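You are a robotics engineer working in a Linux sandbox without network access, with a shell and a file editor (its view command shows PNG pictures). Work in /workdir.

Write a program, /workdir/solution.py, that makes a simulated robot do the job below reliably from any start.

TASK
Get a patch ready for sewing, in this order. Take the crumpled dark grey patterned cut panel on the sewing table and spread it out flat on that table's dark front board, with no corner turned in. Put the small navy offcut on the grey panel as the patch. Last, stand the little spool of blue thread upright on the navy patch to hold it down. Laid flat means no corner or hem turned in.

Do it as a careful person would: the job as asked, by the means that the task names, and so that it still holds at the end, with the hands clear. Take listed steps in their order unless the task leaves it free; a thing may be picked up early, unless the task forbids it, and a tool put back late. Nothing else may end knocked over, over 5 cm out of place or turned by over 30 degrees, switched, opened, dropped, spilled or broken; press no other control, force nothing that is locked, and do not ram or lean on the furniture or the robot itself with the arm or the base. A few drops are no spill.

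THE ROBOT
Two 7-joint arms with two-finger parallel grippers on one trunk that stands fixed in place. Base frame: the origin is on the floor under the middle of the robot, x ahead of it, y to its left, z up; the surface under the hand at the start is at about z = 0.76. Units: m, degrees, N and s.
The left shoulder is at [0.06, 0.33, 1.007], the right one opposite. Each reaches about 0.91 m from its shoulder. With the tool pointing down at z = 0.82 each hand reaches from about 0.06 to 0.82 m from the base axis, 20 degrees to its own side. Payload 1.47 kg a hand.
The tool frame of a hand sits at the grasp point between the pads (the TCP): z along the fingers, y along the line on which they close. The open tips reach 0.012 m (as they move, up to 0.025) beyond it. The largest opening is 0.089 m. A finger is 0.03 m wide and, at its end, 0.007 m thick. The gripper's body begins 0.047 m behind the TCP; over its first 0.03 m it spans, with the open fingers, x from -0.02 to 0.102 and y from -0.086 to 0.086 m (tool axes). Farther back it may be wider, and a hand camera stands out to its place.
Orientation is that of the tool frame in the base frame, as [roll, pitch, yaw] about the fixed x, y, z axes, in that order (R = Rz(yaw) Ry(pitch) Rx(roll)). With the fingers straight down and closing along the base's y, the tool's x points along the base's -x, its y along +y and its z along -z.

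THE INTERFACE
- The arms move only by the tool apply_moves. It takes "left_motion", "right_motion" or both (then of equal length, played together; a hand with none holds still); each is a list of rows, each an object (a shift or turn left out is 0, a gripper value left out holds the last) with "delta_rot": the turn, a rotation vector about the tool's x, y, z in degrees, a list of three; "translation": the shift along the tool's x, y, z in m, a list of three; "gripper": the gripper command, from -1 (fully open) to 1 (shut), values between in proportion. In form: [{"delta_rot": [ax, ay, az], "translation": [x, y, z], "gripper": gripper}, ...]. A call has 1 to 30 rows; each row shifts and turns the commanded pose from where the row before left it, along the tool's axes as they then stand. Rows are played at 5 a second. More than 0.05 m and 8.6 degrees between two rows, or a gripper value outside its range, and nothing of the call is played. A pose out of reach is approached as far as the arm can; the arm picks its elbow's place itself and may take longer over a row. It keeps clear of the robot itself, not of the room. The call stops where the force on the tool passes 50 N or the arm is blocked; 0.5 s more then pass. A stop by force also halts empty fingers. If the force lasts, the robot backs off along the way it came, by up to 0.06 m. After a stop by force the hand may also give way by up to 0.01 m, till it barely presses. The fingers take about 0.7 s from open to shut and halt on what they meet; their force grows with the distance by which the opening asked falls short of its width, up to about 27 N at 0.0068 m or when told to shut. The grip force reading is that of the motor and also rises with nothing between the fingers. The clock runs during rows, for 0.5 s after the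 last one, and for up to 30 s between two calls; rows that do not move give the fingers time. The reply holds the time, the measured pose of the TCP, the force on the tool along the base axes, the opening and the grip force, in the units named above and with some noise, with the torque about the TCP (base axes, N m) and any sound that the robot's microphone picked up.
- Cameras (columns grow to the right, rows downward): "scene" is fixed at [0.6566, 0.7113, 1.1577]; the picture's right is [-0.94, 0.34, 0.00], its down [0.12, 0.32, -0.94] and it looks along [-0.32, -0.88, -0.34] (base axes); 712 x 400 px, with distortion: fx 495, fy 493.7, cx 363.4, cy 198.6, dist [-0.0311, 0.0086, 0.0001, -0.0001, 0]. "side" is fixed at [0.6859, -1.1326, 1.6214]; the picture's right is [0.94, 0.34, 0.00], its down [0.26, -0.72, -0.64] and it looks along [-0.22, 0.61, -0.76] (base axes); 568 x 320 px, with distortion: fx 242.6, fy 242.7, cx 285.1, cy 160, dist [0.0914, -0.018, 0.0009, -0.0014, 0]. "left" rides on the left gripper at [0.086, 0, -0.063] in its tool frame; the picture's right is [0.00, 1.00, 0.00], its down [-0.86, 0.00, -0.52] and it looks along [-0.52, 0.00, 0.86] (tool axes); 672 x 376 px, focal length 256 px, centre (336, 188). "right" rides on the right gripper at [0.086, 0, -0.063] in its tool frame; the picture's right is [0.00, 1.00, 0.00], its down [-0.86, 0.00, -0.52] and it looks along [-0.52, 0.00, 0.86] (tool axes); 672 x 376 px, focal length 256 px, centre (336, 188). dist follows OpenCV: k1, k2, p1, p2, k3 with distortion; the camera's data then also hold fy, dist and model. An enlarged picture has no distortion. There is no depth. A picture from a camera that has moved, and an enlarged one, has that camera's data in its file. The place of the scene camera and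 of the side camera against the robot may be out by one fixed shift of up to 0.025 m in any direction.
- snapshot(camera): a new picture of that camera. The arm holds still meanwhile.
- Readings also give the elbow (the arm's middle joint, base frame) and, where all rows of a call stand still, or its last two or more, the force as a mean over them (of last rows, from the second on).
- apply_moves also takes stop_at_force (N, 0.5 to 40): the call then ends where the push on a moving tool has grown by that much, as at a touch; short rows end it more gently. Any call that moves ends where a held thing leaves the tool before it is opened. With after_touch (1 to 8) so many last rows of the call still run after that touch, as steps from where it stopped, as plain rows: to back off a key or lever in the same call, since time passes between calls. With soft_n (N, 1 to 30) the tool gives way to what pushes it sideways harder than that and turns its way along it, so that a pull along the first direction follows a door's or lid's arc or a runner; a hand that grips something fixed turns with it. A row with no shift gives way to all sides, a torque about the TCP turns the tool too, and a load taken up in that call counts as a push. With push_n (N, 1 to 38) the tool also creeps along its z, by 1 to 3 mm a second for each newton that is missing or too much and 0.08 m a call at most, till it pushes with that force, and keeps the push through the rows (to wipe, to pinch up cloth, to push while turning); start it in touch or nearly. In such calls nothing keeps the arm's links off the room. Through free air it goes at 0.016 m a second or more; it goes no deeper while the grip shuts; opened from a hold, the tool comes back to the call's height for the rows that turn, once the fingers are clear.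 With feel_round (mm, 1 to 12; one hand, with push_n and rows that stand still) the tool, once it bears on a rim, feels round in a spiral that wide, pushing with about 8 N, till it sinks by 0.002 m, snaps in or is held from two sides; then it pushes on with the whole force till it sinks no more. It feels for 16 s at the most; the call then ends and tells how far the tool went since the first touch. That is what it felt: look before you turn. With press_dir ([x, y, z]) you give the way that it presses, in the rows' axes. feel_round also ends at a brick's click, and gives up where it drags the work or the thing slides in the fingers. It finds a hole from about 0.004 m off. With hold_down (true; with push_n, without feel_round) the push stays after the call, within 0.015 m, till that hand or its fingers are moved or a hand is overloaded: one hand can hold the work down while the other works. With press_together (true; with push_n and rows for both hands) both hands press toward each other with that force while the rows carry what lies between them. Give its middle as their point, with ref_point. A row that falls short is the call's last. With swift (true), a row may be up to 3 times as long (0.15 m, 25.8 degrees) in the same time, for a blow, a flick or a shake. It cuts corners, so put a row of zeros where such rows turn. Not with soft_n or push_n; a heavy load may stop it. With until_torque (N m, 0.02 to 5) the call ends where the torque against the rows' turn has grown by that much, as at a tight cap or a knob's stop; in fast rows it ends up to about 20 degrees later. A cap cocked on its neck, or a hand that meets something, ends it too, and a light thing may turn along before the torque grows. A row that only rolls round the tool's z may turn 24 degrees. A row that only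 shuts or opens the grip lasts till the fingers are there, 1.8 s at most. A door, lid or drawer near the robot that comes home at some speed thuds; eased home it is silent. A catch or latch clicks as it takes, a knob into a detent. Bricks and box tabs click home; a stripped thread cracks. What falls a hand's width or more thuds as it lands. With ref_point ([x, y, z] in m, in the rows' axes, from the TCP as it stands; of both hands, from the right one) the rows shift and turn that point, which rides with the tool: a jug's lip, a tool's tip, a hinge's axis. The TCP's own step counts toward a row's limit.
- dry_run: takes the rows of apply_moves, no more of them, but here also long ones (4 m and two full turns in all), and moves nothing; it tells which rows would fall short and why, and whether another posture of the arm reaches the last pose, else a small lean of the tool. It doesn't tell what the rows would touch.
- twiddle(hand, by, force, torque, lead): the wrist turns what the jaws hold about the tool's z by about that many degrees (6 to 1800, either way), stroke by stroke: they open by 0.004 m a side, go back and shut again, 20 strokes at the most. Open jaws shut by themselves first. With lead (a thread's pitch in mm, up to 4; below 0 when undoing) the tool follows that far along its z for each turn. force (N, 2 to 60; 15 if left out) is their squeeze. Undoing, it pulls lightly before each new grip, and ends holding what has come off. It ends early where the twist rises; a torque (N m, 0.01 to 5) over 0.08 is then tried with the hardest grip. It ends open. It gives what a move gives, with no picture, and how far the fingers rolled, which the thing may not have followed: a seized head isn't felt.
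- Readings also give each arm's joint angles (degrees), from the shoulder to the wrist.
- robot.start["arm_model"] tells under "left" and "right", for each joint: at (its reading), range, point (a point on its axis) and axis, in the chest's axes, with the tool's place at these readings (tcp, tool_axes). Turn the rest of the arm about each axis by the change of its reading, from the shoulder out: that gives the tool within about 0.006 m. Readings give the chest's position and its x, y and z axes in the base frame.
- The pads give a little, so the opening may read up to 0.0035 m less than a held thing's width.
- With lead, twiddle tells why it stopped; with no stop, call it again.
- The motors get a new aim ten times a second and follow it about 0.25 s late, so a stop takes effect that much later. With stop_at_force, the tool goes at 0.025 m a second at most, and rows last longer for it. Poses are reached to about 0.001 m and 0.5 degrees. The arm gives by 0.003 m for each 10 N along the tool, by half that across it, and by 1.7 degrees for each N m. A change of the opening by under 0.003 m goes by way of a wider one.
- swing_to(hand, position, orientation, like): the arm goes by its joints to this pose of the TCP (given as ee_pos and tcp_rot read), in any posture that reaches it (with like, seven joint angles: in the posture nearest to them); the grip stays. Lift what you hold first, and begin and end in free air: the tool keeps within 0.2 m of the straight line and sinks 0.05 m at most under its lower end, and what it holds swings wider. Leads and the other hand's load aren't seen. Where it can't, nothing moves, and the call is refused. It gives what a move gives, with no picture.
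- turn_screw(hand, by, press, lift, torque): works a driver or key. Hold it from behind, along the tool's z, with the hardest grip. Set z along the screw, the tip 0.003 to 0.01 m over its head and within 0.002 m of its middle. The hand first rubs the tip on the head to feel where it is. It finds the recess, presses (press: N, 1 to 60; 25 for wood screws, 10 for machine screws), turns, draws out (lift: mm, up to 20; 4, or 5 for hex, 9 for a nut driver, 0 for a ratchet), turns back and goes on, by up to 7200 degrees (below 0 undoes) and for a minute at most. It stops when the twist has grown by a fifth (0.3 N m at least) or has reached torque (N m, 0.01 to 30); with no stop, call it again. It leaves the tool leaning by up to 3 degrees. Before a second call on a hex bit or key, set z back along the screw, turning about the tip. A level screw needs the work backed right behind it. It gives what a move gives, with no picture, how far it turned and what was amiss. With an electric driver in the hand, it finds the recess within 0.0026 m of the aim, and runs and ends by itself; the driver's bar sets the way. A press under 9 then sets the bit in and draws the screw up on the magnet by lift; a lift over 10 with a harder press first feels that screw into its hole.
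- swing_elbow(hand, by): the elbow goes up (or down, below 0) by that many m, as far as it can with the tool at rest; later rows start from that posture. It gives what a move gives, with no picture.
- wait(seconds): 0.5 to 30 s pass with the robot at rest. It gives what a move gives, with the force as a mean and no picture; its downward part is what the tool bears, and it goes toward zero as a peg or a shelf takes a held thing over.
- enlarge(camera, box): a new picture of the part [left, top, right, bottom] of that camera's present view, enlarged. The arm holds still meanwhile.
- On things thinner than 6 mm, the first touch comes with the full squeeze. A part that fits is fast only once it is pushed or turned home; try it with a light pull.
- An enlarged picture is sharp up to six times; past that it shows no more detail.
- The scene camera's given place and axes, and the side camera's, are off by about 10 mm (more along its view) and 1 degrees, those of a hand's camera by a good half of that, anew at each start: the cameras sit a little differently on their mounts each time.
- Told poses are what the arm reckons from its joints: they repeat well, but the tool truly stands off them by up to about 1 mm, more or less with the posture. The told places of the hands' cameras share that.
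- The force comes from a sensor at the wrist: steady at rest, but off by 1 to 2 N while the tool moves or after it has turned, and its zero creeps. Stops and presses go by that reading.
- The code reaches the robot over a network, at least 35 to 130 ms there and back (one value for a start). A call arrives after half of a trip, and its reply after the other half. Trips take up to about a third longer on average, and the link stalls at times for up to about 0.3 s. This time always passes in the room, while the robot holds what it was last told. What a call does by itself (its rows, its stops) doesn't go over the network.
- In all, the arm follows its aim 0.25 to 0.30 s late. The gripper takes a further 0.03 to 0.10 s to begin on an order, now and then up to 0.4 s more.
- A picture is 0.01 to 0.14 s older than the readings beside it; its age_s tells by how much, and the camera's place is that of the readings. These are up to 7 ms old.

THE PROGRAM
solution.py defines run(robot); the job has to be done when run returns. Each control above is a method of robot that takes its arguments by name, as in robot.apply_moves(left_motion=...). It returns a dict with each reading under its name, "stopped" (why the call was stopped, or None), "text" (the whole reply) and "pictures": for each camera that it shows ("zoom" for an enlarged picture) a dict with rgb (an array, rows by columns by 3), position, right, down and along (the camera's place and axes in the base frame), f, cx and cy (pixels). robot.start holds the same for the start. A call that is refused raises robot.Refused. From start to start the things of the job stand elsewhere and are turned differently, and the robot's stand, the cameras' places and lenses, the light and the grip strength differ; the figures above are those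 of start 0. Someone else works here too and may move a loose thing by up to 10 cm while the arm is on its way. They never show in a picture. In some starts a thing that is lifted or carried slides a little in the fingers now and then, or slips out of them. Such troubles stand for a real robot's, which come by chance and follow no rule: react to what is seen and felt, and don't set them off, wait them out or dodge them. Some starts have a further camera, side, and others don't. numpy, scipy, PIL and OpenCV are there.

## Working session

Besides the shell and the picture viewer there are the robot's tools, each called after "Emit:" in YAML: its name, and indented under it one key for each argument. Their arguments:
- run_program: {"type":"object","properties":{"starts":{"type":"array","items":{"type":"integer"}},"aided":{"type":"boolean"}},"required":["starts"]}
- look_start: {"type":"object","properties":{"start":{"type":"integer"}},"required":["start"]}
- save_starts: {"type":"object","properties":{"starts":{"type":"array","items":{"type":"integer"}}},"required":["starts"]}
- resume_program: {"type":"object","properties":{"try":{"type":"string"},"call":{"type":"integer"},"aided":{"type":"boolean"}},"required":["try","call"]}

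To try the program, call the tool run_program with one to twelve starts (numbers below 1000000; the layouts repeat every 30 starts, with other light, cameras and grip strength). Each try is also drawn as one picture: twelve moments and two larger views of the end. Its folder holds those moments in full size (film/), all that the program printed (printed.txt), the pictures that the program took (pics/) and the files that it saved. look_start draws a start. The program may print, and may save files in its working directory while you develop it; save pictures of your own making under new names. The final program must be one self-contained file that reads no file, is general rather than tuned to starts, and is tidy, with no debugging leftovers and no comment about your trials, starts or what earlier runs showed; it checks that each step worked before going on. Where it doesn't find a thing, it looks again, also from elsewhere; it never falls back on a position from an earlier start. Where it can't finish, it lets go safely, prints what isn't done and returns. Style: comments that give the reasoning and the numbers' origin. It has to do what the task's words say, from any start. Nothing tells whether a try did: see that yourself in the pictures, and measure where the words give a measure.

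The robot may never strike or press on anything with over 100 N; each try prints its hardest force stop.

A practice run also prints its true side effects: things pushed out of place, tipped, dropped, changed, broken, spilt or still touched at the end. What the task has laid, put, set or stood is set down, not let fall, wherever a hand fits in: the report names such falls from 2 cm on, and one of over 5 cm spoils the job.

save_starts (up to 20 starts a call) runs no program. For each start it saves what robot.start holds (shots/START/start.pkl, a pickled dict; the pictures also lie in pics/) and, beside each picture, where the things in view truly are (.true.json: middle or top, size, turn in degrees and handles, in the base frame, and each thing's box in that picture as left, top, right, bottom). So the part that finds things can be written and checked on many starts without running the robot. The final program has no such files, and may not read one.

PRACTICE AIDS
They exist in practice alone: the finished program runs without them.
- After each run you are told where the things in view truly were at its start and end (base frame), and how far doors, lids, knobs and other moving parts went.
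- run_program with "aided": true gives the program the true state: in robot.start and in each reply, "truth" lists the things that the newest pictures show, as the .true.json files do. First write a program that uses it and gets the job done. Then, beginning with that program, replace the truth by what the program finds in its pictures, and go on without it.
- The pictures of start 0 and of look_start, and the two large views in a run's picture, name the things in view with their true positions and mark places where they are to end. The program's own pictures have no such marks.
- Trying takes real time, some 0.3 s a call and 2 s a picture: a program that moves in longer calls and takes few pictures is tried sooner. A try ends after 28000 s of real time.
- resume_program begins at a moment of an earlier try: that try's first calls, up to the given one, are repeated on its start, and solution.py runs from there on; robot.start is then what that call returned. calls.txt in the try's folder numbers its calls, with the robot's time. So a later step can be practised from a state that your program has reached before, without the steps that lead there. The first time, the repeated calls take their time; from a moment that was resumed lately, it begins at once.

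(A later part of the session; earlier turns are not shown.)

```bash
cd /workdir && wc -l dev/main.py && cat dev/main.py | sed -n 1,520p
```

```text
727 dev/main.py
"""Spread the grey panel on the dark board, lay the navy offcut on it, stand the blue spool on that.

Everything is found with the two hand cameras, which are first calibrated on the table itself.
The left hand pinches the panel, draws it onto the board and strokes its pleats out; the panel
stays in touch with the table, since a hanging cloth curls up and lands on its own corners.
The right hand then brings the offcut and the spool. Each step is a loop of looking, acting and
looking again, so a thing that was moved or has slipped is simply found and fetched anew.

Lengths are in m, angles in degrees, places in the base frame.
"""
from collections import namedtuple

import cv2
import numpy as np
from scipy import ndimage
from scipy.optimize import least_squares
from scipy.spatial.transform import Rotation

# Sizes of the furniture and the things, as measured.
TABLE = 0.76
BOARD_DEPTH = 0.30
PANEL_SIZE = (0.165, 0.145)
OFFCUT_SIZE = (0.069, 0.059)
SPOOL_HEIGHT, SPOOL_RADIUS, THREAD_RADIUS, FLANGE = 0.043, 0.014, 0.0123, 0.004

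# The gripper, and the heights of its TCP that follow from it.
OPEN = 0.089
TOUCH = TABLE + 0.025  # nearly shut fingertips, 0.025 beyond the TCP, meet the table
HOVER = TABLE + 0.10  # the tips pass 0.03 over a spool and the camera sees what lies under them
SPOOL_GRIP = TOUCH + 0.007  # the pads cover both flanges and the tips stay off the cloth
BERTH = 0.062  # room to a spool's axis: 0.04 for fingers or load, its radius, 0.008 to spare
PRESS = 4.0  # N; well over the force sensor's error of 2 N, and light enough for cloth to slide

TRIES = 5


class Trouble(Exception):
    """The job cannot go on."""


def unit(angle):
    return np.array([np.cos(np.radians(angle)), np.sin(np.radians(angle))])


def bearing(vector):
    return np.degrees(np.arctan2(vector[1], vector[0]))


def apart(a, b):
    return np.linalg.norm(np.subtract(a, b), axis=-1)


def off_line(point, a, b):
    """Distance of a point from the stretch (or stretches) a-b."""
    run = np.subtract(b, a)
    share = ((point - a) * run).sum(-1) / np.maximum((run * run).sum(-1), 1e-9)
    return apart(point, a + np.clip(share, 0, 1)[..., None] * run)


# ---------------------------------------------------------------- cameras

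class View:
    """A hand camera's picture, its pose corrected by the error of the mount (shift, turn)."""

    def __init__(self, picture, error):
        axes = np.column_stack([picture[k] for k in ("right", "down", "along")])
        self.rgb, self.f = picture["rgb"].astype(np.float32), picture["f"]
        self.eye = np.asarray(picture["position"]) + axes @ error[:3]
        self.axes = axes @ Rotation.from_rotvec(error[3:]).as_matrix()
        self.centre = np.array([picture["cx"], picture["cy"]]) - 0.5  # as an array index
        self.clear = np.ones(self.rgb.shape[:2], np.float32)  # 0 where the fingers are in the way
        for finger in picture["fingers"]:
            cv2.fillConvexPoly(self.clear, cv2.convexHull(self.pixel(finger).astype(np.int32)), 0)
        # Blueness, redness and lightness. As log ratios the first two hardly change with shade
        # or exposure; the 8 grey levels added keep the grain of dark parts down.
        r, g, b = np.moveaxis(np.log(cv2.GaussianBlur(self.rgb, (0, 0), 0.8) + 8), -1, 0)
        self.tint = np.dstack([b - (r + g) / 2, r - g, (r + g + b) / 3])

    def pixel(self, points):
        d = (points - self.eye) @ self.axes
        return self.centre + self.f * d[..., :2] / np.maximum(d[..., 2:], 1e-3)

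    def ray(self, pixels):
        d = (pixels - self.centre) / self.f @ self.axes[:, :2].T + self.axes[:, 2]
        return d / np.linalg.norm(d, axis=-1, keepdims=True)

    def place(self, pixel, z):
        """Where (x, y) a pixel's ray comes down to the height z."""
        ray = self.ray(pixel)
        return (self.eye + ray * (z - self.eye[2]) / min(ray[2], -1e-3))[:2]


class Plan:
    """A view redrawn on the table as seen from straight above: rows run along x, columns along y."""

    def __init__(self, view, low, high, cell=0.001):
        self.low, self.cell = np.asarray(low, float), cell
        shape = np.rint((np.asarray(high) - self.low) / cell).astype(int)
        points = self.point(np.moveaxis(np.indices(shape), 0, -1))
        pixels = view.pixel(np.insert(points, 2, TABLE, axis=-1)).astype(np.float32)
        self.rgb, self.tint = (cv2.remap(a, pixels, None, cv2.INTER_LINEAR, borderMode=cv2.BORDER_REPLICATE)
                               for a in (view.rgb, view.tint))
        self.seen = cv2.remap(view.clear, pixels, None, cv2.INTER_LINEAR) > 0.99

    def point(self, cells):
        return self.low + self.cell * np.asarray(cells, float)


def peak_offset(s):
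    """Where the top of a 3 x 3 patch of scores lies from its middle; NaN on a ridge, which has none."""
    slope = np.array([s[2, 1] - s[0, 1], s[1, 2] - s[1, 0]]) / 2
    mixed = (s[2, 2] + s[0, 0] - s[0, 2] - s[2, 0]) / 4
    bend = np.array([[s[2, 1] + s[0, 1] - 2 * s[1, 1], mixed], [mixed, s[1, 2] + s[1, 0] - 2 * s[1, 1]]])
    return -np.linalg.solve(bend, slope) if np.linalg.eigvalsh(bend).max() < -0.01 else np.nan


def track(views):
    """Pixels [view, feature] of features of the first view that others show too; NaN where lost.

    On the table plane the views differ by little more than a shift, so patches can be matched.
    """
    half, search = 9, 30  # cells: patches of 24 mm, sought within 37 mm
    y = views[0].eye[1]
    plans = [Plan(v, (0.2, y - 0.45), (0.95, y + 0.45), 0.00125) for v in views]
    greys = [cv2.GaussianBlur(np.sqrt(p.rgb.mean(-1)), (0, 0), 1.0) for p in plans]
    inside = [ndimage.minimum_filter(p.seen, 2 * half + 1, mode="constant") for p in plans]
    m = half + search
    allowed = np.pad(inside[0][m:-m, m:-m], m).astype(np.uint8)
    corners = cv2.goodFeaturesToTrack(greys[0], 500, 0.004, 7, mask=allowed, blockSize=7)
    if corners is None:
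        raise Trouble("a hand camera shows nothing")
    corners = corners[:, 0, ::-1].astype(int)
    cells = np.full((len(views), len(corners), 2), np.nan)
    cells[0] = corners
    for n, (r, c) in enumerate(corners):
        patch = greys[0][r - half:r + half + 1, c - half:c + half + 1]
        for k in range(1, len(views)):
            score = cv2.matchTemplate(greys[k][r - m:r + m + 1, c - m:c + m + 1], patch, cv2.TM_CCOEFF_NORMED)
            _, best, _, (j, i) = cv2.minMaxLoc(score[1:-1, 1:-1])
            at = (r + i + 1 - search, c + j + 1 - search)
            if best > 0.88 and inside[k][at]:
                cells[k, n] = np.add(at, peak_offset(score[i:i + 3, j:j + 3].astype(float)))
    cells = cells[:, np.isfinite(cells[..., 0]).sum(0) >= 2]
    return np.array([v.pixel(np.insert(p.point(c), 2, TABLE, axis=1)) for v, p, c in zip(views, plans, cells)])


def mount_error(pictures):
    """The shift and turn of a camera on its mount with which its rays to each feature meet."""
    spread = np.array([0.005, 0.005, 0.008, 0.01, 0.01, 0.01])  # the mount's tolerance, m and rad

    def misses(error, pixels):
        rays, eyes, frames = [], [], []
        for view, seen in zip(nominal, pixels):
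            frames.append(view.axes @ Rotation.from_rotvec(error[3:]).as_matrix() @ view.axes.T)
            rays.append(view.ray(np.nan_to_num(seen)) @ frames[-1].T)
            eyes.append(view.eye + view.axes @ error[:3])
        rays = np.array(rays)
        across = (np.eye(3) - rays[..., None] * rays[..., None, :]) * np.isfinite(pixels[..., :1, None])
        points = np.linalg.solve(across.sum(0), np.einsum("vnij,vj->ni", across, eyes)[..., None])[..., 0]
        return np.nan_to_num([v.pixel(v.eye + (points - e) @ f) for v, e, f in zip(nominal, eyes, frames)] - pixels)

    error = np.zeros(6)
    nominal = [View(p, error) for p in pictures]
    for gate, soft in ((15.0, 1.0), (1.5, 0.25)):  # px: a rough pass, then one without false matches
        pixels = track([View(p, error) for p in pictures])
        pixels = pixels[:, np.abs(misses(error, pixels)).max((0, 2)) < gate]
        error = spread * least_squares(lambda u: np.append(misses(u * spread, pixels), 0.1 * u),
                                       error / spread, loss="cauchy", f_scale=soft).x
    return error


# ---------------------------------------------------------------- finding things

def find_seam(view):
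    """The x at which the dark board meets the table's pale top: the longest step from dark to pale."""
    plan = Plan(view, (0.35, view.eye[1] - 0.5), (0.8, view.eye[1] + 0.2), 0.002)
    light = np.where(plan.seen, plan.tint[..., 2], np.nan)
    votes = np.where(light[6:] - light[:-6] > 0.4, np.nan_to_num(light[4:-2] - light[2:-4]), 0).sum(1)
    return plan.point((votes.argmax() + 3, 0))[0] if votes.max() > 20 else None


def read_pale_top(views, seam):
    """The tint of the pale top just behind the seam, and the y at which it ends on the left.

    This top is the cameras' white card: all colour limits below are counted from its tint.
    """
    plans = [Plan(v, (seam - 0.06, -0.9), (seam + 0.018, 0.6), 0.002) for v in views]
    seen = np.array([p.seen.all(0) & (p.rgb[-3].max(-1) < 250) for p in plans])
    strips = np.array([np.median(p.tint[-6:], axis=0) for p in plans])
    pale = seen & (strips[..., 2] > np.array([p.tint[0, :, 2] for p in plans]) + 0.5)
    if pale.sum() < 30:
        raise Trouble("the table's pale top was not found")
    cool = strips[..., 0] - strips[..., 1]  # pink cloth, wood and the next table are all warmer
    white = np.median(strips[pale & (cool > np.percentile(cool[pale], 90) - 0.05)], axis=0)
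    pale &= np.abs(strips - white)[..., :2].max(-1) < 0.05
    top = ndimage.binary_opening(2 * pale.sum(0) > seen.sum(0), np.ones(4))
    return white * (1, 1, 0), plans[0].point((0, len(top) - top[::-1].argmax()))[1]


class Cloth:
    """The outline of a cloth, and how it compares with that cloth lying flat."""

    def __init__(self, plan, mask, size):
        contours, _ = cv2.findContours(mask.astype(np.uint8), cv2.RETR_EXTERNAL, cv2.CHAIN_APPROX_NONE)
        self.outline = plan.point(max(contours, key=len)[:, 0, ::-1])
        self.centre = plan.point(ndimage.center_of_mass(mask))
        self.share = mask.sum() * plan.cell ** 2 / np.prod(size)
        self.whole = not (mask & ~ndimage.binary_erosion(plan.seen, iterations=3)).any()
        self.box = cv2.boxPoints(cv2.minAreaRect(self.outline.astype(np.float32))).astype(float)
        self.corner_gaps = apart(self.box[:, None], self.outline).min(1)

    def sides(self):
        """Middle, outward normal and length of each side of the enclosing box."""
        for a, b in zip(self.box, np.roll(self.box, 1, axis=0)):
            out = (a + b) / 2 - self.box.mean(0)
            yield (a + b) / 2, out / np.linalg.norm(out), apart(a, b)

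    def rim(self, start, direction):
        """The last point of the cloth on the line from start in that direction."""
        offsets = self.outline - start
        aside = np.abs(offsets @ (-direction[1], direction[0]))
        return start + direction * (offsets[aside < aside.min() + 0.003] @ direction).max()


def parts(mask, least):
    """The connected parts of a mask with at least so many cells, the largest first."""
    labels, _ = ndimage.label(mask)
    sizes = np.bincount(labels.ravel())
    return (labels == n for n in np.argsort(-sizes) if n and sizes[n] >= least)


def find_panel(view, low, high):
    """The panel's grey has a blueness of 0.10, the board -0.11 and its sheen 0; red figures tell it from steel."""
    plan = Plan(view, low, high)
    blue, red, _ = np.moveaxis(cv2.GaussianBlur(plan.tint, (0, 0), 1.5), -1, 0)
    figures = (red > 0.25) & (blue > -0.7 * red)
    cloth = ndimage.binary_fill_holes(((blue > 0.06) | figures) & plan.seen)
    for core in parts(ndimage.binary_opening(cloth, iterations=3), 2500):  # a tenth of the panel
        if np.median(blue[core]) < 0.2 and figures[core].sum() > 30:
            # The rim is the sharpest change of colour within 6 mm of that core.
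            seeds = np.where(ndimage.binary_dilation(core, iterations=6), 0, 1).astype(np.int32)
            seeds[ndimage.binary_erosion(core, iterations=2)] = 2
            colour = cv2.GaussianBlur(plan.tint, (0, 0), 0.8) * (250, 100, 80) + (128, 100, -220)
            inside = cv2.watershed(np.clip(colour, 0, 255).astype(np.uint8), seeds) == 2
            return Cloth(plan, ndimage.binary_dilation(inside, np.ones((2, 2))), PANEL_SIZE)
    return None


def find_offcut(view, low, high):
    """Navy has a blueness of 0.42 with as much red as green; blue thread and print lack the red."""
    plan = Plan(view, low, high)
    blue, red, _ = np.moveaxis(cv2.GaussianBlur(plan.tint, (0, 0), 0.8), -1, 0)
    navy = ndimage.binary_opening((blue > 0.23) & (np.abs(red + 0.04) < 0.17) & plan.seen, np.ones((4, 4)))
    for part in parts(navy, 800):  # a fifth of the offcut
        if np.median(blue[part]) > 0.3:
            hull = np.zeros(navy.shape, np.uint8)  # takes in the pale figure on the offcut's edge
            cv2.fillConvexPoly(hull, cv2.convexHull(cv2.findNonZero(part.astype(np.uint8))), 1)
            return Cloth(plan, hull > 0, OFFCUT_SIZE)
    return None


Spool = namedtuple("Spool", "centre heading blue fit")  # heading: of a lying spool's axis, else None


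def draw_spool(view, pose, origin, shape):
    """A spool as the view would show it (1 flange, 2 thread): standing at (x, y) or lying at (x, y, heading)."""
    lying = len(pose) > 2
    centre = np.append(pose[:2], TABLE + (SPOOL_RADIUS if lying else SPOOL_HEIGHT / 2))
    axis = np.append(unit(pose[2]), 0) if lying else np.array([0.0, 0.0, 1.0])
    across = np.array([0.0, 0.0, 1.0] if lying else [1.0, 0.0, 0.0])
    ring = unit(np.arange(0, 360, 18)).T @ [across, np.cross(axis, across)]
    axis *= np.sign(axis @ (view.eye - centre))  # far parts are painted first
    outer, inner = SPOOL_HEIGHT / 2, SPOOL_HEIGHT / 2 - FLANGE
    image = np.zeros(shape, np.uint8)
    for ends, radius, label in (((-outer, -inner), SPOOL_RADIUS, 1), ((-inner, inner), THREAD_RADIUS, 2),
                                ((inner, outer), SPOOL_RADIUS, 1)):
        pixels = view.pixel(np.vstack([centre + end * axis + radius * ring for end in ends])) - origin
        cv2.fillConvexPoly(image, cv2.convexHull(np.rint(16 * pixels).astype(np.int32)), label, shift=4)
    return image


def fit_spool(view, blob, thread, flange, guess):
    """The pose near the guess whose drawing covers the blob and lies on the right colours, and how well."""
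    middle = np.append(guess, TABLE + SPOOL_RADIUS)
    reach = 0.06 * view.f / ((middle - view.eye) @ view.axes[:, 2])
    origin = np.maximum(view.pixel(middle) - reach, 0).astype(int)
    window = tuple(slice(o, o + int(2 * reach)) for o in origin[::-1])
    size, blob, thread, flange = np.count_nonzero(blob), blob[window], thread[window], flange[window]

    def cover(pose):
        image = draw_spool(view, pose, origin, blob.shape)
        on_flange = np.count_nonzero(flange & (image == 1))
        matched = on_flange + np.count_nonzero(thread & (image == 2))
        union = np.count_nonzero(image) + size - np.count_nonzero(image[blob])
        return matched / union * np.sqrt(on_flange / max(np.count_nonzero(image == 1), 1))

    def climb(pose):
        best = cover(pose)
        for size in (0.008, 0.004, 0.002, 0.001, 0.0005):
            steps = np.diag([size, size, 2500 * size][:len(pose)])
            while True:
                trials = np.vstack([pose + steps, pose - steps])
                scores = [cover(trial) for trial in trials]
                if max(scores) <= best:
                    break
                pose, best = trials[np.argmax(scores)], max(scores)
        return pose, best

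    return max((climb(p) for p in [guess] + [np.append(guess, h) for h in (0, 45, 90, 135)]), key=lambda r: r[1])


def find_spools(view, low, high):
    """The spools in view, best fit first: blue thread between wooden flanges, or red between white ones."""
    blue, red, light = np.moveaxis(view.tint, -1, 0)
    wood = (blue < -0.28) & (red > 0.1) & (red < 0.4)
    white = (light > np.percentile(light, 30) + 0.5) & (np.abs(blue) < 0.2) & (red < 0.25)
    spools = []
    # The search starts from plain thread colour, or from a flange, which hides the thread from above.
    # Blur pales the thread's rim, so the fit itself takes a laxer limit.
    for is_blue, plain, thread, flange in ((True, (blue > 0.35) & (red < -0.22), blue > 0.1, wood),
                                           (False, red > 0.6, red > 0.25, white)):
        for seeds, height in ((plain, SPOOL_RADIUS), (flange, SPOOL_HEIGHT)):
            for blob in parts(seeds & (view.clear > 0), 30):
                pixels = np.argwhere(blob)[:, ::-1]
                guess = view.place(pixels.mean(0), TABLE + height)
                width = 2 * SPOOL_RADIUS * view.f / ((np.append(guess, TABLE + height) - view.eye) @ view.axes[:, 2])
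                cut_off = pixels.min() < 3 or (pixels.max(0) + 3 >= blob.shape[::-1]).any()
                if cut_off or (guess < low).any() or (guess > high).any() or not 0.15 < len(pixels) / width ** 2 < 2.5:
                    continue
                pose, fit = fit_spool(view, blob, thread, flange, guess)
                if fit > 0.6:
                    spools.append(Spool(pose[:2], pose[2] if len(pose) > 2 else None, is_blue, fit))
    return sorted(spools, key=lambda s: -s.fit)


# ---------------------------------------------------------------- moving

def tool(yaw=0.0, lean=0.0):
    """Fingers down, turned by yaw about the vertical; a positive lean points the camera more steeply down."""
    return Rotation.from_euler("ZY", [yaw, 180 + lean], degrees=True)


class Hand:
    """One arm with its gripper and camera."""

    def __init__(self, robot, side):
        self.robot, self.side, self.reply = robot, side, robot.start
        self.outward = 1 if side == "left" else -1
        self.shoulder = np.array(robot.start["arm_model"][side]["point"][0][:2])
        self.error, self.white = np.zeros(6), np.zeros(3)

    @property
    def position(self):
        return np.array(self.reply[self.side + "_ee_pos"])

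    @property
    def turn(self):
        return Rotation.from_euler("xyz", self.reply[self.side + "_tcp_rot"], degrees=True)

    @property
    def gap(self):
        return self.reply[self.side + "_finger_gap"]

    def yaw_at(self, *places, wish=0.0):
        """The yaw nearest to the wish that the wrist allows at all those places.

        The last joint meets its stop 5 degrees outward of the bearing from the shoulder.
        """
        limits = [self.outward * bearing(np.subtract(p[:2], self.shoulder)) + 6 for p in places]
        return self.outward * max(self.outward * wish, *limits)

    def play(self, rows, **options):
        """Play the rows; returns why they were stopped, or None."""
        for first in range(0, len(rows), 30):
            self.reply = self.robot.apply_moves(**{self.side + "_motion": rows[first:first + 30]}, **options)
            if self.reply["stopped"]:
                break
        return self.reply["stopped"]

    def move(self, xy=None, z=None, turn=None, gap=None, step=0.045, **options):
        """Go straight to a pose, by that step a row; what is left out stays as it is."""
        here, now = self.position, self.turn
        shift = np.append(here[:2] if xy is None else xy, here[2] if z is None else z) - here
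        twist = np.zeros(3) if turn is None else (now.inv() * turn).as_rotvec(degrees=True)
        count = int(max(np.linalg.norm(shift) / step, np.linalg.norm(twist) / 8.0)) + 1
        rows = []
        for k in range(count):
            axes = now * Rotation.from_rotvec(twist * k / count, degrees=True)
            rows.append({"translation": axes.inv().apply(shift / count).tolist(),
                         "delta_rot": (twist / count).tolist()})
        if gap is not None:
            rows[0]["gripper"] = 1 - 2 * gap / OPEN
        return self.play(rows + [{"translation": [0, 0, 0]}], **options)  # the last row lets the arm settle

    def travel(self, xy, z, turn, gap=OPEN):
        """Take the empty hand to a pose, above everything that stands on the board."""
        if self.position[2] < HOVER - 0.01:
            self.move(z=HOVER, step=0.02)
        for _ in range(2):
            self.move(xy, z, turn, gap)
            if apart(self.position, [*xy, z]) < 0.006:
                return
        raise Trouble(f"the {self.side} hand cannot get to {np.round([*xy, z], 3)}")

    def grip(self, *gaps, **options):
        """Take the fingers through these openings, one a row."""
        return self.play([{"gripper": float(1 - 2 * gap / OPEN)} for gap in gaps], **options)

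    def touch(self, z=TOUCH):
        """Lower the hand till it, or what it holds, meets the surface expected at this TCP height."""
        if self.position[2] > z + 0.016:
            self.move(z=z + 0.012, step=0.015)
        for _ in range(3):  # the sensor's own error can end a descent early
            self.move(z=z - 0.008, step=0.005, stop_at_force=2.5)
            if self.position[2] < z + 0.006:
                break

    def picture(self, reply):
        """The hand's picture in a reply, with the corners of a solid round each finger and its links."""
        inner = self.gap / 2 - 0.002
        corners = np.array([(x, y, z) for x in (-0.017, 0.017) for y, z in
                            ((inner, 0.026), (inner + 0.016, 0.026), (inner, -0.04), (inner + 0.04, -0.04))])
        fingers = [self.position + self.turn.apply(corners * (1, side, 1)) for side in (1, -1)]
        return dict(reply["pictures"][self.side], fingers=fingers)

    def snapshot(self):
        return self.picture(self.robot.snapshot(camera=self.side))

    def view(self, picture=None):
        """A picture, by default a new one, corrected for the camera's mount and colour cast."""
        view = View(picture or self.snapshot(), self.error)
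        view.tint -= self.white
        return view


# ---------------------------------------------------------------- the job

class Job:
    def __init__(self, robot):
        self.left, self.right = Hand(robot, "left"), Hand(robot, "right")
        self.seam = self.end = None  # x of the board's far edge, y of its left end
        self.low = self.high = None  # the part of the table in which things are looked for
        self.panel = self.offcut = self.spool = self.red_spool = None  # as last seen

    # ------------------------------------------------------------ looking

    def survey(self):
        """Calibrate both cameras, measure the table and note where the things are."""
        pictures = {}
        for hand, y in ((self.right, -0.31), (self.left, 0.06)):
            # Turning and leaning between the pictures is what shows a shift of the camera.
            # The last pose overlooks that hand's half of the board.
            pictures[hand] = [hand.snapshot()]
            for x, aside, z, yaw, lean in ((0.40, 0.0, 0.97, 60, -10), (0.38, 0.0, 0.93, 15, -15),
                                           (0.40, 0.06, 1.02, 0, 15)):
                xy = (x, y + hand.outward * aside)
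                hand.travel(xy, z, tool(hand.yaw_at(xy, wish=hand.outward * yaw), lean))
                pictures[hand].append(hand.snapshot())
            hand.error = mount_error(pictures[hand])
        seams = [seam for seam in (find_seam(self.right.view(p)) for p in pictures[self.right]) if seam]
        if not seams:
            raise Trouble("the dark board was not found")
        self.seam = np.median(seams)
        self.right.white, _ = read_pale_top([self.right.view(p) for p in pictures[self.right]], self.seam)
        self.left.white, self.end = read_pale_top([self.left.view(p) for p in pictures[self.left]], self.seam)
        self.low = np.array([self.seam - BOARD_DEPTH - 0.02, self.end - 1.2])
        self.high = np.array([self.seam + 0.25, self.end + 0.03])
        for hand, taken in pictures.items():
            for picture in taken:
                self.note(hand.view(picture))

    def note(self, view):
        """Remember what a view shows; returns the names of the things in it."""
        low = np.maximum(self.low, view.eye[:2] - 0.35)
        high = np.maximum(np.minimum(self.high, view.eye[:2] + (0.55, 0.35)), low + 0.05)
        spools = find_spools(view, low, np.minimum(high, (self.seam + 0.1, np.inf)))
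        found = {"panel": find_panel(view, low, high), "offcut": find_offcut(view, low, high),
                 "spool": next((s for s in spools if s.blue), None),
                 "red_spool": next((s for s in spools if not s.blue), None)}
        for name, thing in found.items():
            # A cloth cut off by the picture's edge or a finger only hints at where to look.
            if isinstance(thing, Cloth) and not thing.whole:
                known, found[name] = getattr(self, name), None
                if known and apart(known.centre, thing.centre) < apart(known.centre, known.box[0]):
                    continue
            if thing:
                setattr(self, name, thing)
        return {name for name, thing in found.items() if thing}

    def overlook(self, hand, xy, z=TABLE + 0.19):
        """Look steeply down on a place. The hand stays over the board, clear of machine and thread cones."""
        xy = (np.clip(xy[0] + 0.03, 0.33, self.seam - 0.06), xy[1])
        hand.travel(xy, z, tool(hand.yaw_at(xy), 12))
        return self.note(hand.view())

    def locate(self, hand, name, near=None):
        """See a thing afresh: where it is expected, or else from places all along the board."""
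        known = getattr(self, name)
        if (near is not None or known) and name in self.overlook(hand, known.centre if near is None else near):
            return getattr(self, name)
        for seeker, back in ((self.left, 0.1), (self.left, 0.3), (self.right, 0.5), (self.right, 0.75)):
            self.make_way(seeker)
            if name in self.overlook(seeker, (self.seam - 0.13, self.end - back), TABLE + 0.26):
                self.make_way(hand)
                return getattr(self, name)
        raise Trouble(f"the {name} was not found")

    def hover(self, hand, name, aim):
        """Bring the hand over a thing till a picture from there shows it still in place.

        aim(thing) gives the place and the yaw for the fingers; the last of them are returned.
        """
        for _ in range(TRIES):
            xy, yaw = aim(getattr(self, name) or self.locate(hand, name))
            hand.travel(xy, HOVER, tool(yaw))
            if name not in self.note(hand.view()):
                self.locate(hand, name)
                continue
            new_xy, new_yaw = aim(getattr(self, name))
            if apart(new_xy, xy) < 0.015:
```

```bash
cd /workdir && cat dev/main.py | sed -n 520,1100p
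```

```text
            if apart(new_xy, xy) < 0.015:
                return new_xy, new_yaw
        raise Trouble(f"the {name} could not be pinned down")

    # ------------------------------------------------------------ handling

    def rest(self, hand):
        xy = (0.33, self.end + 0.18) if hand is self.left else (0.38, min(self.end - 0.58, -0.35))
        if apart(hand.position[:2], xy) > 0.06 or hand.position[2] < TABLE + 0.2:
            hand.travel(xy, TABLE + 0.26, tool(hand.yaw_at(xy)))

    def make_way(self, hand):
        self.rest(self.right if hand is self.left else self.left)

    def carry(self, hand, goal, z, spools, step=0.03):
        """Carry a load low, so that a slip does no harm: round the spools, or over them if need be.

        Returns False if it was lost on the way.
        """
        start = hand.position[:2]
        # Detours stay on the board, 0.06 short of the seam, where clothes and the phone begin.
        grid = np.mgrid[self.seam - BOARD_DEPTH + 0.04:self.seam - 0.055:0.01,
                        min(start[1], goal[1]) - 0.04:max(start[1], goal[1]):0.01].reshape(2, -1).T
        vias = np.vstack([goal, grid])
        for centre in (s.centre for s in spools if s):
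            room = min(BERTH, apart(centre, start) - 0.001, apart(centre, goal) - 0.001)
            vias = vias[np.minimum(off_line(centre, start, vias), off_line(centre, vias, goal)) > room]
        if len(vias):
            via = vias[np.argmin(apart(start, vias) + 1.001 * apart(vias, goal))]
        else:
            via, z = goal, z + SPOOL_HEIGHT
        legs = [start, via] + ([goal] if apart(via, goal) > 0 else [])
        return not any(hand.move(xy, z, step=step if n else 0.012) for n, xy in enumerate(legs))

    def pinch(self, hand, xy, yaw, gap):
        """Press the parted fingertips on a cloth and shut them on the fold that rises between them."""
        hand.move(xy, TOUCH + 0.045, tool(yaw), gap, step=0.01)
        hand.touch()
        hand.grip(gap, gap, 0, 0, push_n=PRESS)
        hand.move(z=TOUCH + 0.006, gap=0)
        return hand.gap > 0.0008  # a fold reads 0.002, nothing 0

    def unpinch(self, hand, gap):
        """The reverse of a pinch: fingertips that part while they press draw the fold flat again."""
        hand.touch()
        hand.grip(0, 0, *np.arange(0.008, gap, 0.008), gap, gap, push_n=PRESS)
        hand.move(z=HOVER, step=0.02)

    def stroke(self, hand, start, direction, length):
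        """Press the shut fingertips on a cloth and slide it along, stopping short of any spool."""
        for centre in (s.centre for s in (self.spool, self.red_spool) if s):
            while length > 0 and off_line(centre, start, start + length * direction) < BERTH - 0.015:
                length -= 0.005
        if length <= 0:
            return
        goal = start + length * direction
        # The broad side of the fingers leads where the wrist allows it.
        hand.travel(start, HOVER, tool(hand.yaw_at(start, goal, wish=(bearing(direction) + 45) % 90 - 45)), 0)
        hand.touch()
        hand.grip(0, push_n=PRESS, hold_down=True)
        hand.move(goal, step=0.01, push_n=PRESS)
        hand.move(z=HOVER, step=0.02)

    def spool_yaw(self, hand, *places):
        """The least yaw that keeps both fingers, 0.035 to either side, clear of the red spool."""
        def cost(yaw):
            fingers = [places[0] + side * 0.035 * unit(yaw + 90) for side in (1, -1)]
            room = apart(fingers, self.red_spool.centre).min() if self.red_spool else np.inf
            return abs(yaw) + 5000 * max(0.055 - room, 0)
        return min((hand.yaw_at(*places, wish=hand.outward * w) for w in range(-60, 101, 10)), key=cost)

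    def move_spool(self, hand, goal):
        """Fetch the blue spool and stand it at the goal; the caller looks whether that worked."""
        self.make_way(hand)
        xy, yaw = self.hover(hand, "spool", lambda s: (s.centre, self.spool_yaw(hand, s.centre, goal)))
        wide = 2 * SPOOL_RADIUS + 0.024
        hand.move(xy, SPOOL_GRIP + SPOOL_HEIGHT, tool(yaw), wide, step=0.01)
        hand.move(xy, SPOOL_GRIP, step=0.005, stop_at_force=5)
        if (hand.position[2] < SPOOL_GRIP + 0.005 and "spool" in self.note(hand.view())
                and apart(self.spool.centre, xy) < 0.009):
            hand.grip(2 * SPOOL_RADIUS + 0.006, 0, 0)
            if hand.gap > SPOOL_RADIUS and self.carry(hand, goal, SPOOL_GRIP + 0.013, [self.red_spool]):
                hand.touch(SPOOL_GRIP)
            hand.grip(2 * SPOOL_RADIUS + 0.004, wide)
        hand.move(z=HOVER, step=0.015)

    # ------------------------------------------------------------ the steps

    def clear_lane(self):
        """The panel needs the last 0.275 of the board; a blue spool that stands there is set aside."""
        for _ in range(TRIES):
            spool = self.spool or self.locate(self.left, "spool")
            if spool.centre[1] < self.end - 0.275:
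                return
            spots = np.array([(self.seam - x, self.end - y) for y in (0.32, 0.34) for x in (0.15, 0.11, 0.19, 0.23)])
            room = np.min([apart(spots, t.centre) for t in (self.red_spool, self.offcut) if t], axis=0, initial=0.11)
            spot = spots[np.argmax(room)]
            self.move_spool(self.left, spot)
            self.locate(self.left, "spool", self.left.position[:2])
        raise Trouble("the blue spool is still in the panel's way")

    def panel_flat(self):
        return self.panel.share > 0.95 and self.panel.corner_gaps.max() < 0.012

    def panel_on_board(self):
        low, high = self.panel.outline.min(0), self.panel.outline.max(0)
        return low[0] > self.seam - BOARD_DEPTH + 0.015 and high[0] < self.seam - 0.04 and high[1] < self.end - 0.05

    def fetch_panel(self, goal):
        """Pinch the pleat at the panel's near edge and draw the panel onto the board, its tail trailing."""
        hand = self.left

        def aim(panel):
            # 0.04 from the free left edge both fingers stand on the panel, clear of the cloth beside it.
            front = panel.outline[panel.outline[:, 0] < panel.outline[:, 0].min() + 0.03]
            y = front[:, 1].max() - 0.039
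            xy = np.array([panel.rim(np.array([panel.centre[0], y + 0.025]), unit(180))[0] + 0.018, y])
            return xy, hand.yaw_at(xy, (goal[0] - 0.065, y))

        xy, yaw = self.hover(hand, "panel", aim)
        if self.pinch(hand, xy, yaw, 0.04):
            # Raising the edge by 0.03 frees the corner that lies under the neighbouring cloth.
            y, x = min(xy[1], self.end - 0.07), goal[0] - PANEL_SIZE[0] / 2 + 0.018
            legs = (((xy[0] - 0.01, y + 0.005), 0.03, 0.01), (((xy[0] + x) / 2, y + 0.005), 0.03, 0.02),
                    ((x, y), 0.01, 0.02))
            if not any(hand.move(to, TOUCH + height, step=step) for to, height, step in legs):
                self.unpinch(hand, 0.06)
                return
        hand.grip(0.04)

    def spread_panel(self):
        hand = self.left
        goal = np.array([self.seam - BOARD_DEPTH / 2 - 0.01, self.end - 0.145])
        self.make_way(hand)
        panel = self.panel or self.locate(hand, "panel")
        for attempt in range(3 * TRIES):
            if self.panel_flat() and self.panel_on_board():
                return
            self.clear_lane()
            if panel.outline[:, 0].max() > self.seam - 0.02:
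                self.fetch_panel(goal)
                expected = hand.position[:2] + (0.065, 0)
            else:
                if not self.panel_on_board() or apart(panel.centre, goal) > 0.02:
                    # Drawn by one edge, a cloth gives up its pleats before its far edge follows.
                    _, out, width = max(panel.sides(), key=lambda s: s[1] @ (goal - panel.centre))
                    rim = panel.rim(panel.centre, out)
                    length = (goal - rim) @ out + min(np.prod(PANEL_SIZE) / width, PANEL_SIZE[0]) / 2
                else:
                    out = unit(bearing(panel.box[attempt % 4] - panel.centre))
                    rim, length = panel.rim(panel.centre, out) - 0.01 * out, 0.025
                self.stroke(hand, rim - 0.013 * out, out, length)
                expected = (panel.centre + 3 * goal) / 4
            panel = self.locate(hand, "panel", expected)
        raise Trouble("the panel would not lie flat")

    def lay_patch(self):
        hand = self.right
        self.make_way(hand)

        def aim(offcut):
            # Pinched across its narrow way, the offcut has flaps too short to hang in under it.
            _, out, _ = min(offcut.sides(), key=lambda s: s[2])
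            wish = (bearing(out) + 135) % 180 - 135
            return offcut.centre, hand.yaw_at(offcut.centre, self.panel.centre, wish=wish)

        for _ in range(TRIES):
            xy, yaw = self.hover(hand, "offcut", aim)
            # The flaps hang 0.023 below the fingertips and have to clear the panel's edge.
            if self.pinch(hand, xy, yaw, 0.022) and self.carry(hand, self.panel.centre, TOUCH + 0.035,
                                                               [self.spool, self.red_spool]):
                self.unpinch(hand, 0.036)
            else:
                hand.grip(0.022)
            offcut = self.locate(hand, "offcut", hand.position[:2])
            if apart(offcut.centre, self.panel.centre) < 0.025 and offcut.share > 0.85:
                return
        raise Trouble("the offcut would not lie flat on the panel")

    def stand_spool(self):
        for _ in range(TRIES):
            goal = self.offcut.centre
            self.move_spool(self.right, goal)
            spool = self.locate(self.right, "spool", self.right.position[:2] - (0.06, 0))
            if spool.heading is None and apart(spool.centre, self.offcut.centre) < 0.012:
                return
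        raise Trouble("the spool would not stand on the patch")

    def let_go(self):
        for hand in (self.left, self.right):
            if hand.position[2] < HOVER - 0.01:
                hand.grip(max(hand.gap, 0.045))
            hand.move(z=max(hand.position[2], TABLE + 0.22), step=0.03)


def run(robot):
    job = Job(robot)
    steps = [("looking the table over", job.survey), ("spreading the grey panel", job.spread_panel),
             ("laying the navy patch", job.lay_patch), ("standing the blue spool", job.stand_spool)]
    for n, (_, step) in enumerate(steps):
        try:
            step()
        except (Trouble, robot.Refused) as reason:
            print(f"Not done: {', '.join(name for name, _ in steps[n:])} ({reason}).")
            break
    else:
        print("Done: the panel lies flat on the board, the patch on it, and the spool stands on the patch.")
    job.let_go()
```

```bash
cd /workdir && cat dev/log.py; echo ------; cat dev/t1.py; echo -----; cat dev/ed.py dev/tab.py dev/last.sh; ls runs
```

```text
# ---- development logging (not part of the final program)
import pickle as _pk, traceback as _tb
_run = run
def _say(*a):
    with open('log.txt', 'a') as f: print(*a, file=f)
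def _desc(t):
    if isinstance(t, Cloth): return f'{t.centre.round(3)} share {t.share:.3f} gaps {(t.corner_gaps*1000).round()}'
    return f'{t.centre.round(4)} {t.heading} fit {t.fit:.2f}'
_note = Job.note
def _n(self, view):
    r = _note(self, view); _say('   SEE', '; '.join(f'{k} {_desc(getattr(self, k))}' for k in sorted(r)))
    _pk.dump({'seam': self.seam, 'end': self.end, 'left': (self.left.error, self.left.white), 'right': (self.right.error, self.right.white)}, open('cal.pkl', 'wb'))
    return r
Job.note = _n
class _R:
    def __init__(s, robot): s._r = robot; s.start = robot.start; s.Refused = robot.Refused; s.n = 0; s.seen = {}
    def __getattr__(s, name):
        def call(**kw):
            r = getattr(s._r, name)(**kw); s.n += 1
            h = 'left' if 'left_motion' in kw else 'right' if 'right_motion' in kw else kw.get('camera', kw.get('hand'))
            o = {k: v for k, v in kw.items() if 'motion' not in k}
            if name == 'dry_run': _say(s.n, 'dry', r['text'][:300])
            elif name in ('snapshot', 'enlarge'): _say(s.n, name, h)
            else:
                extra = [l for l in r['text'].split('\n') if not l.startswith(('t:', 'left_', 'right_', 'chest', 'left joints', 'right joints'))]
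                _say(s.n, r['t'], h[0], r[h + '_ee_pos'], r[h + '_tcp_rot'], 'F', r[h + '_wrist_force'][2], 'gap', r[h + '_finger_gap'], r[h + '_grasp_force'], o or '', ' '.join(extra).replace('the force on the tool changed by as much as was asked; the commanded pose now lies on the row\'s line, as far along as the tool got', 'touch')[:260])
            for t in r.get('truth') or []:
                if t['name'] in ('grey cut panel', 'navy offcut', 'thread spool'):
                    d = str([t['name']] + [t[k] for k in ('centre', 'own_corners', 'lies_open', 'top_z', 'tilt') if k in t])
                    if d not in s.seen: s.seen[d] = 1; _say('      TRUE', d)
            return r
        return call
def run(robot):
    try: _run(_R(robot))
    except Exception: _say(_tb.format_exc()); raise
------
import sys,glob,pickle,time; sys.path.insert(0,'/workdir/dev')
from main import *
from tab import things
np.set_printoptions(precision=1,suppress=True,linewidth=200)
MOUNT=np.array([[0,1,0],[-.856,0,-.517],[-.517,0,.856]]).T
def withfingers(p,gap=.089):
    A=np.column_stack([p[k] for k in("right","down","along")]); R=A@MOUNT.T; pos=np.array(p['position'])-R@[.086,0,-.063]
    class H: pass
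    h=H(); h.gap=gap;h.position=pos;h.turn=Rotation.from_matrix(R);h.side='x'
    return Hand.picture(h,{'pictures':{'x':p}})
if __name__=='__main__':
 for d in sorted(glob.glob('runs/008*')):
    st=pickle.load(open(d+'/start.pkl','rb')); T=things(int(d.split('start')[1])); sp=np.array([t['centre'][:2] for t in T if t['name']=='thread spool'])
    o=np.array([t['centre'] for t in T if t['name']=='grey cut panel'][0][:2])-[.582,.131]
    for h in('right','left'):
        pics=[withfingers(p) for p in [st['pictures'][h]]+[pickle.load(open(f,'rb'))[0] for f in sorted(glob.glob(f'{d}/*_{h}.pkl'))]]
        e=mount_error(pics); V=[View(p,e) for p in pics]
        if h=='right': seams=np.array([find_seam(v) or np.nan for v in V]); seam=np.nanmedian(seams)
        w,end=read_pale_top(V,seam)
        print(d[-7:],h[0],'seam',(seams-o[0])*1000,'end %.3f'%(end-o[1]),'w',w*100)
        for v in V:
            v.tint-=w; t0=time.time(); lo,hi=o+[.185,-.7],o+[.755,.25]; s=''
            P=find_panel(v,lo,hi); N=find_offcut(v,lo,hi); S=find_spools(v,lo,o+[.6,.25])
            if P:
                fr=P.outline[P.outline[:,0]<P.outline[:,0].min()+.03]; y=fr[:,1].max()
                s+=f' P{int(P.whole)} {(np.array([P.rim(np.array([P.centre[0],y-.014]),unit(180))[0],y])-o-[.505,.182])*1000}'
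            if N: s+=f' N{int(N.whole)} {(N.centre-o-[.38,-.292])*1000} {N.share:.2f}'
            for q in S: s+=f" {'B' if q.blue else 'R'}{'' if q.heading is None else ' LYING'} {(q.centre-sp[apart(sp,q.centre).argmin()])*1000} {q.fit:.2f}"
            print('    %.1fs'%(time.time()-t0),s)
-----
import re
P='/workdir/dev/main.py'
def sub(old,new,n=1):
    s=open(P).read(); assert s.count(old)==n,(s.count(old),old); open(P,'w').write(s.replace(old,new))
def between(a,b,new):
    s=open(P).read(); i=s.index(a); j=s.index(b,i+1); open(P,'w').write(s[:i]+new+s[j:])
import pickle,json,glob,numpy as np
def things(s):
    T={}
    for f in sorted(glob.glob(f'/workdir/shots/{s}/pics/*.true.json')):
        for t in json.load(open(f))['things']:
            k=t['name']+str(t.get('centre',''))
            T[k]=t
    return list(T.values())
if __name__=='__main__':
  for s in range(40):
    d=pickle.load(open(f'shots/{s}/start.pkl','rb'))
    T=things(s)
    print(s,list(d['pictures']),d['left_ee_pos'],d['right_ee_pos'],d['chest position'], d['arm_model']['left']['point'][0])
    for t in T:
        if t['name']=='grey cut panel': print('   G',t['centre'],t['own_corners'],t['top_z'],t['lies_open'])
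    print('   ',[(t['name'][:6],t.get('centre',t.get('top')),t.get('lies_open',t.get('yaw'))) for t in T if t['name'] in('navy offcut','thread spool','dark front board','pair of shorts')])
#!/bin/bash
# montage of the newest run's pictures
d=${3:-$(ls -d /workdir/runs/* | tail -1)}
python3 /workdir/dev/mont.py /tmp/m.png ${1:-3} ${2:-0.7} $(ls $d/pics/*.png | grep -v /000_)
003_start0
004_start4
005_start4
006_start4
007_start4
008_start10
008_start14
008_start17
008_start19
008_start26
008_start3
```

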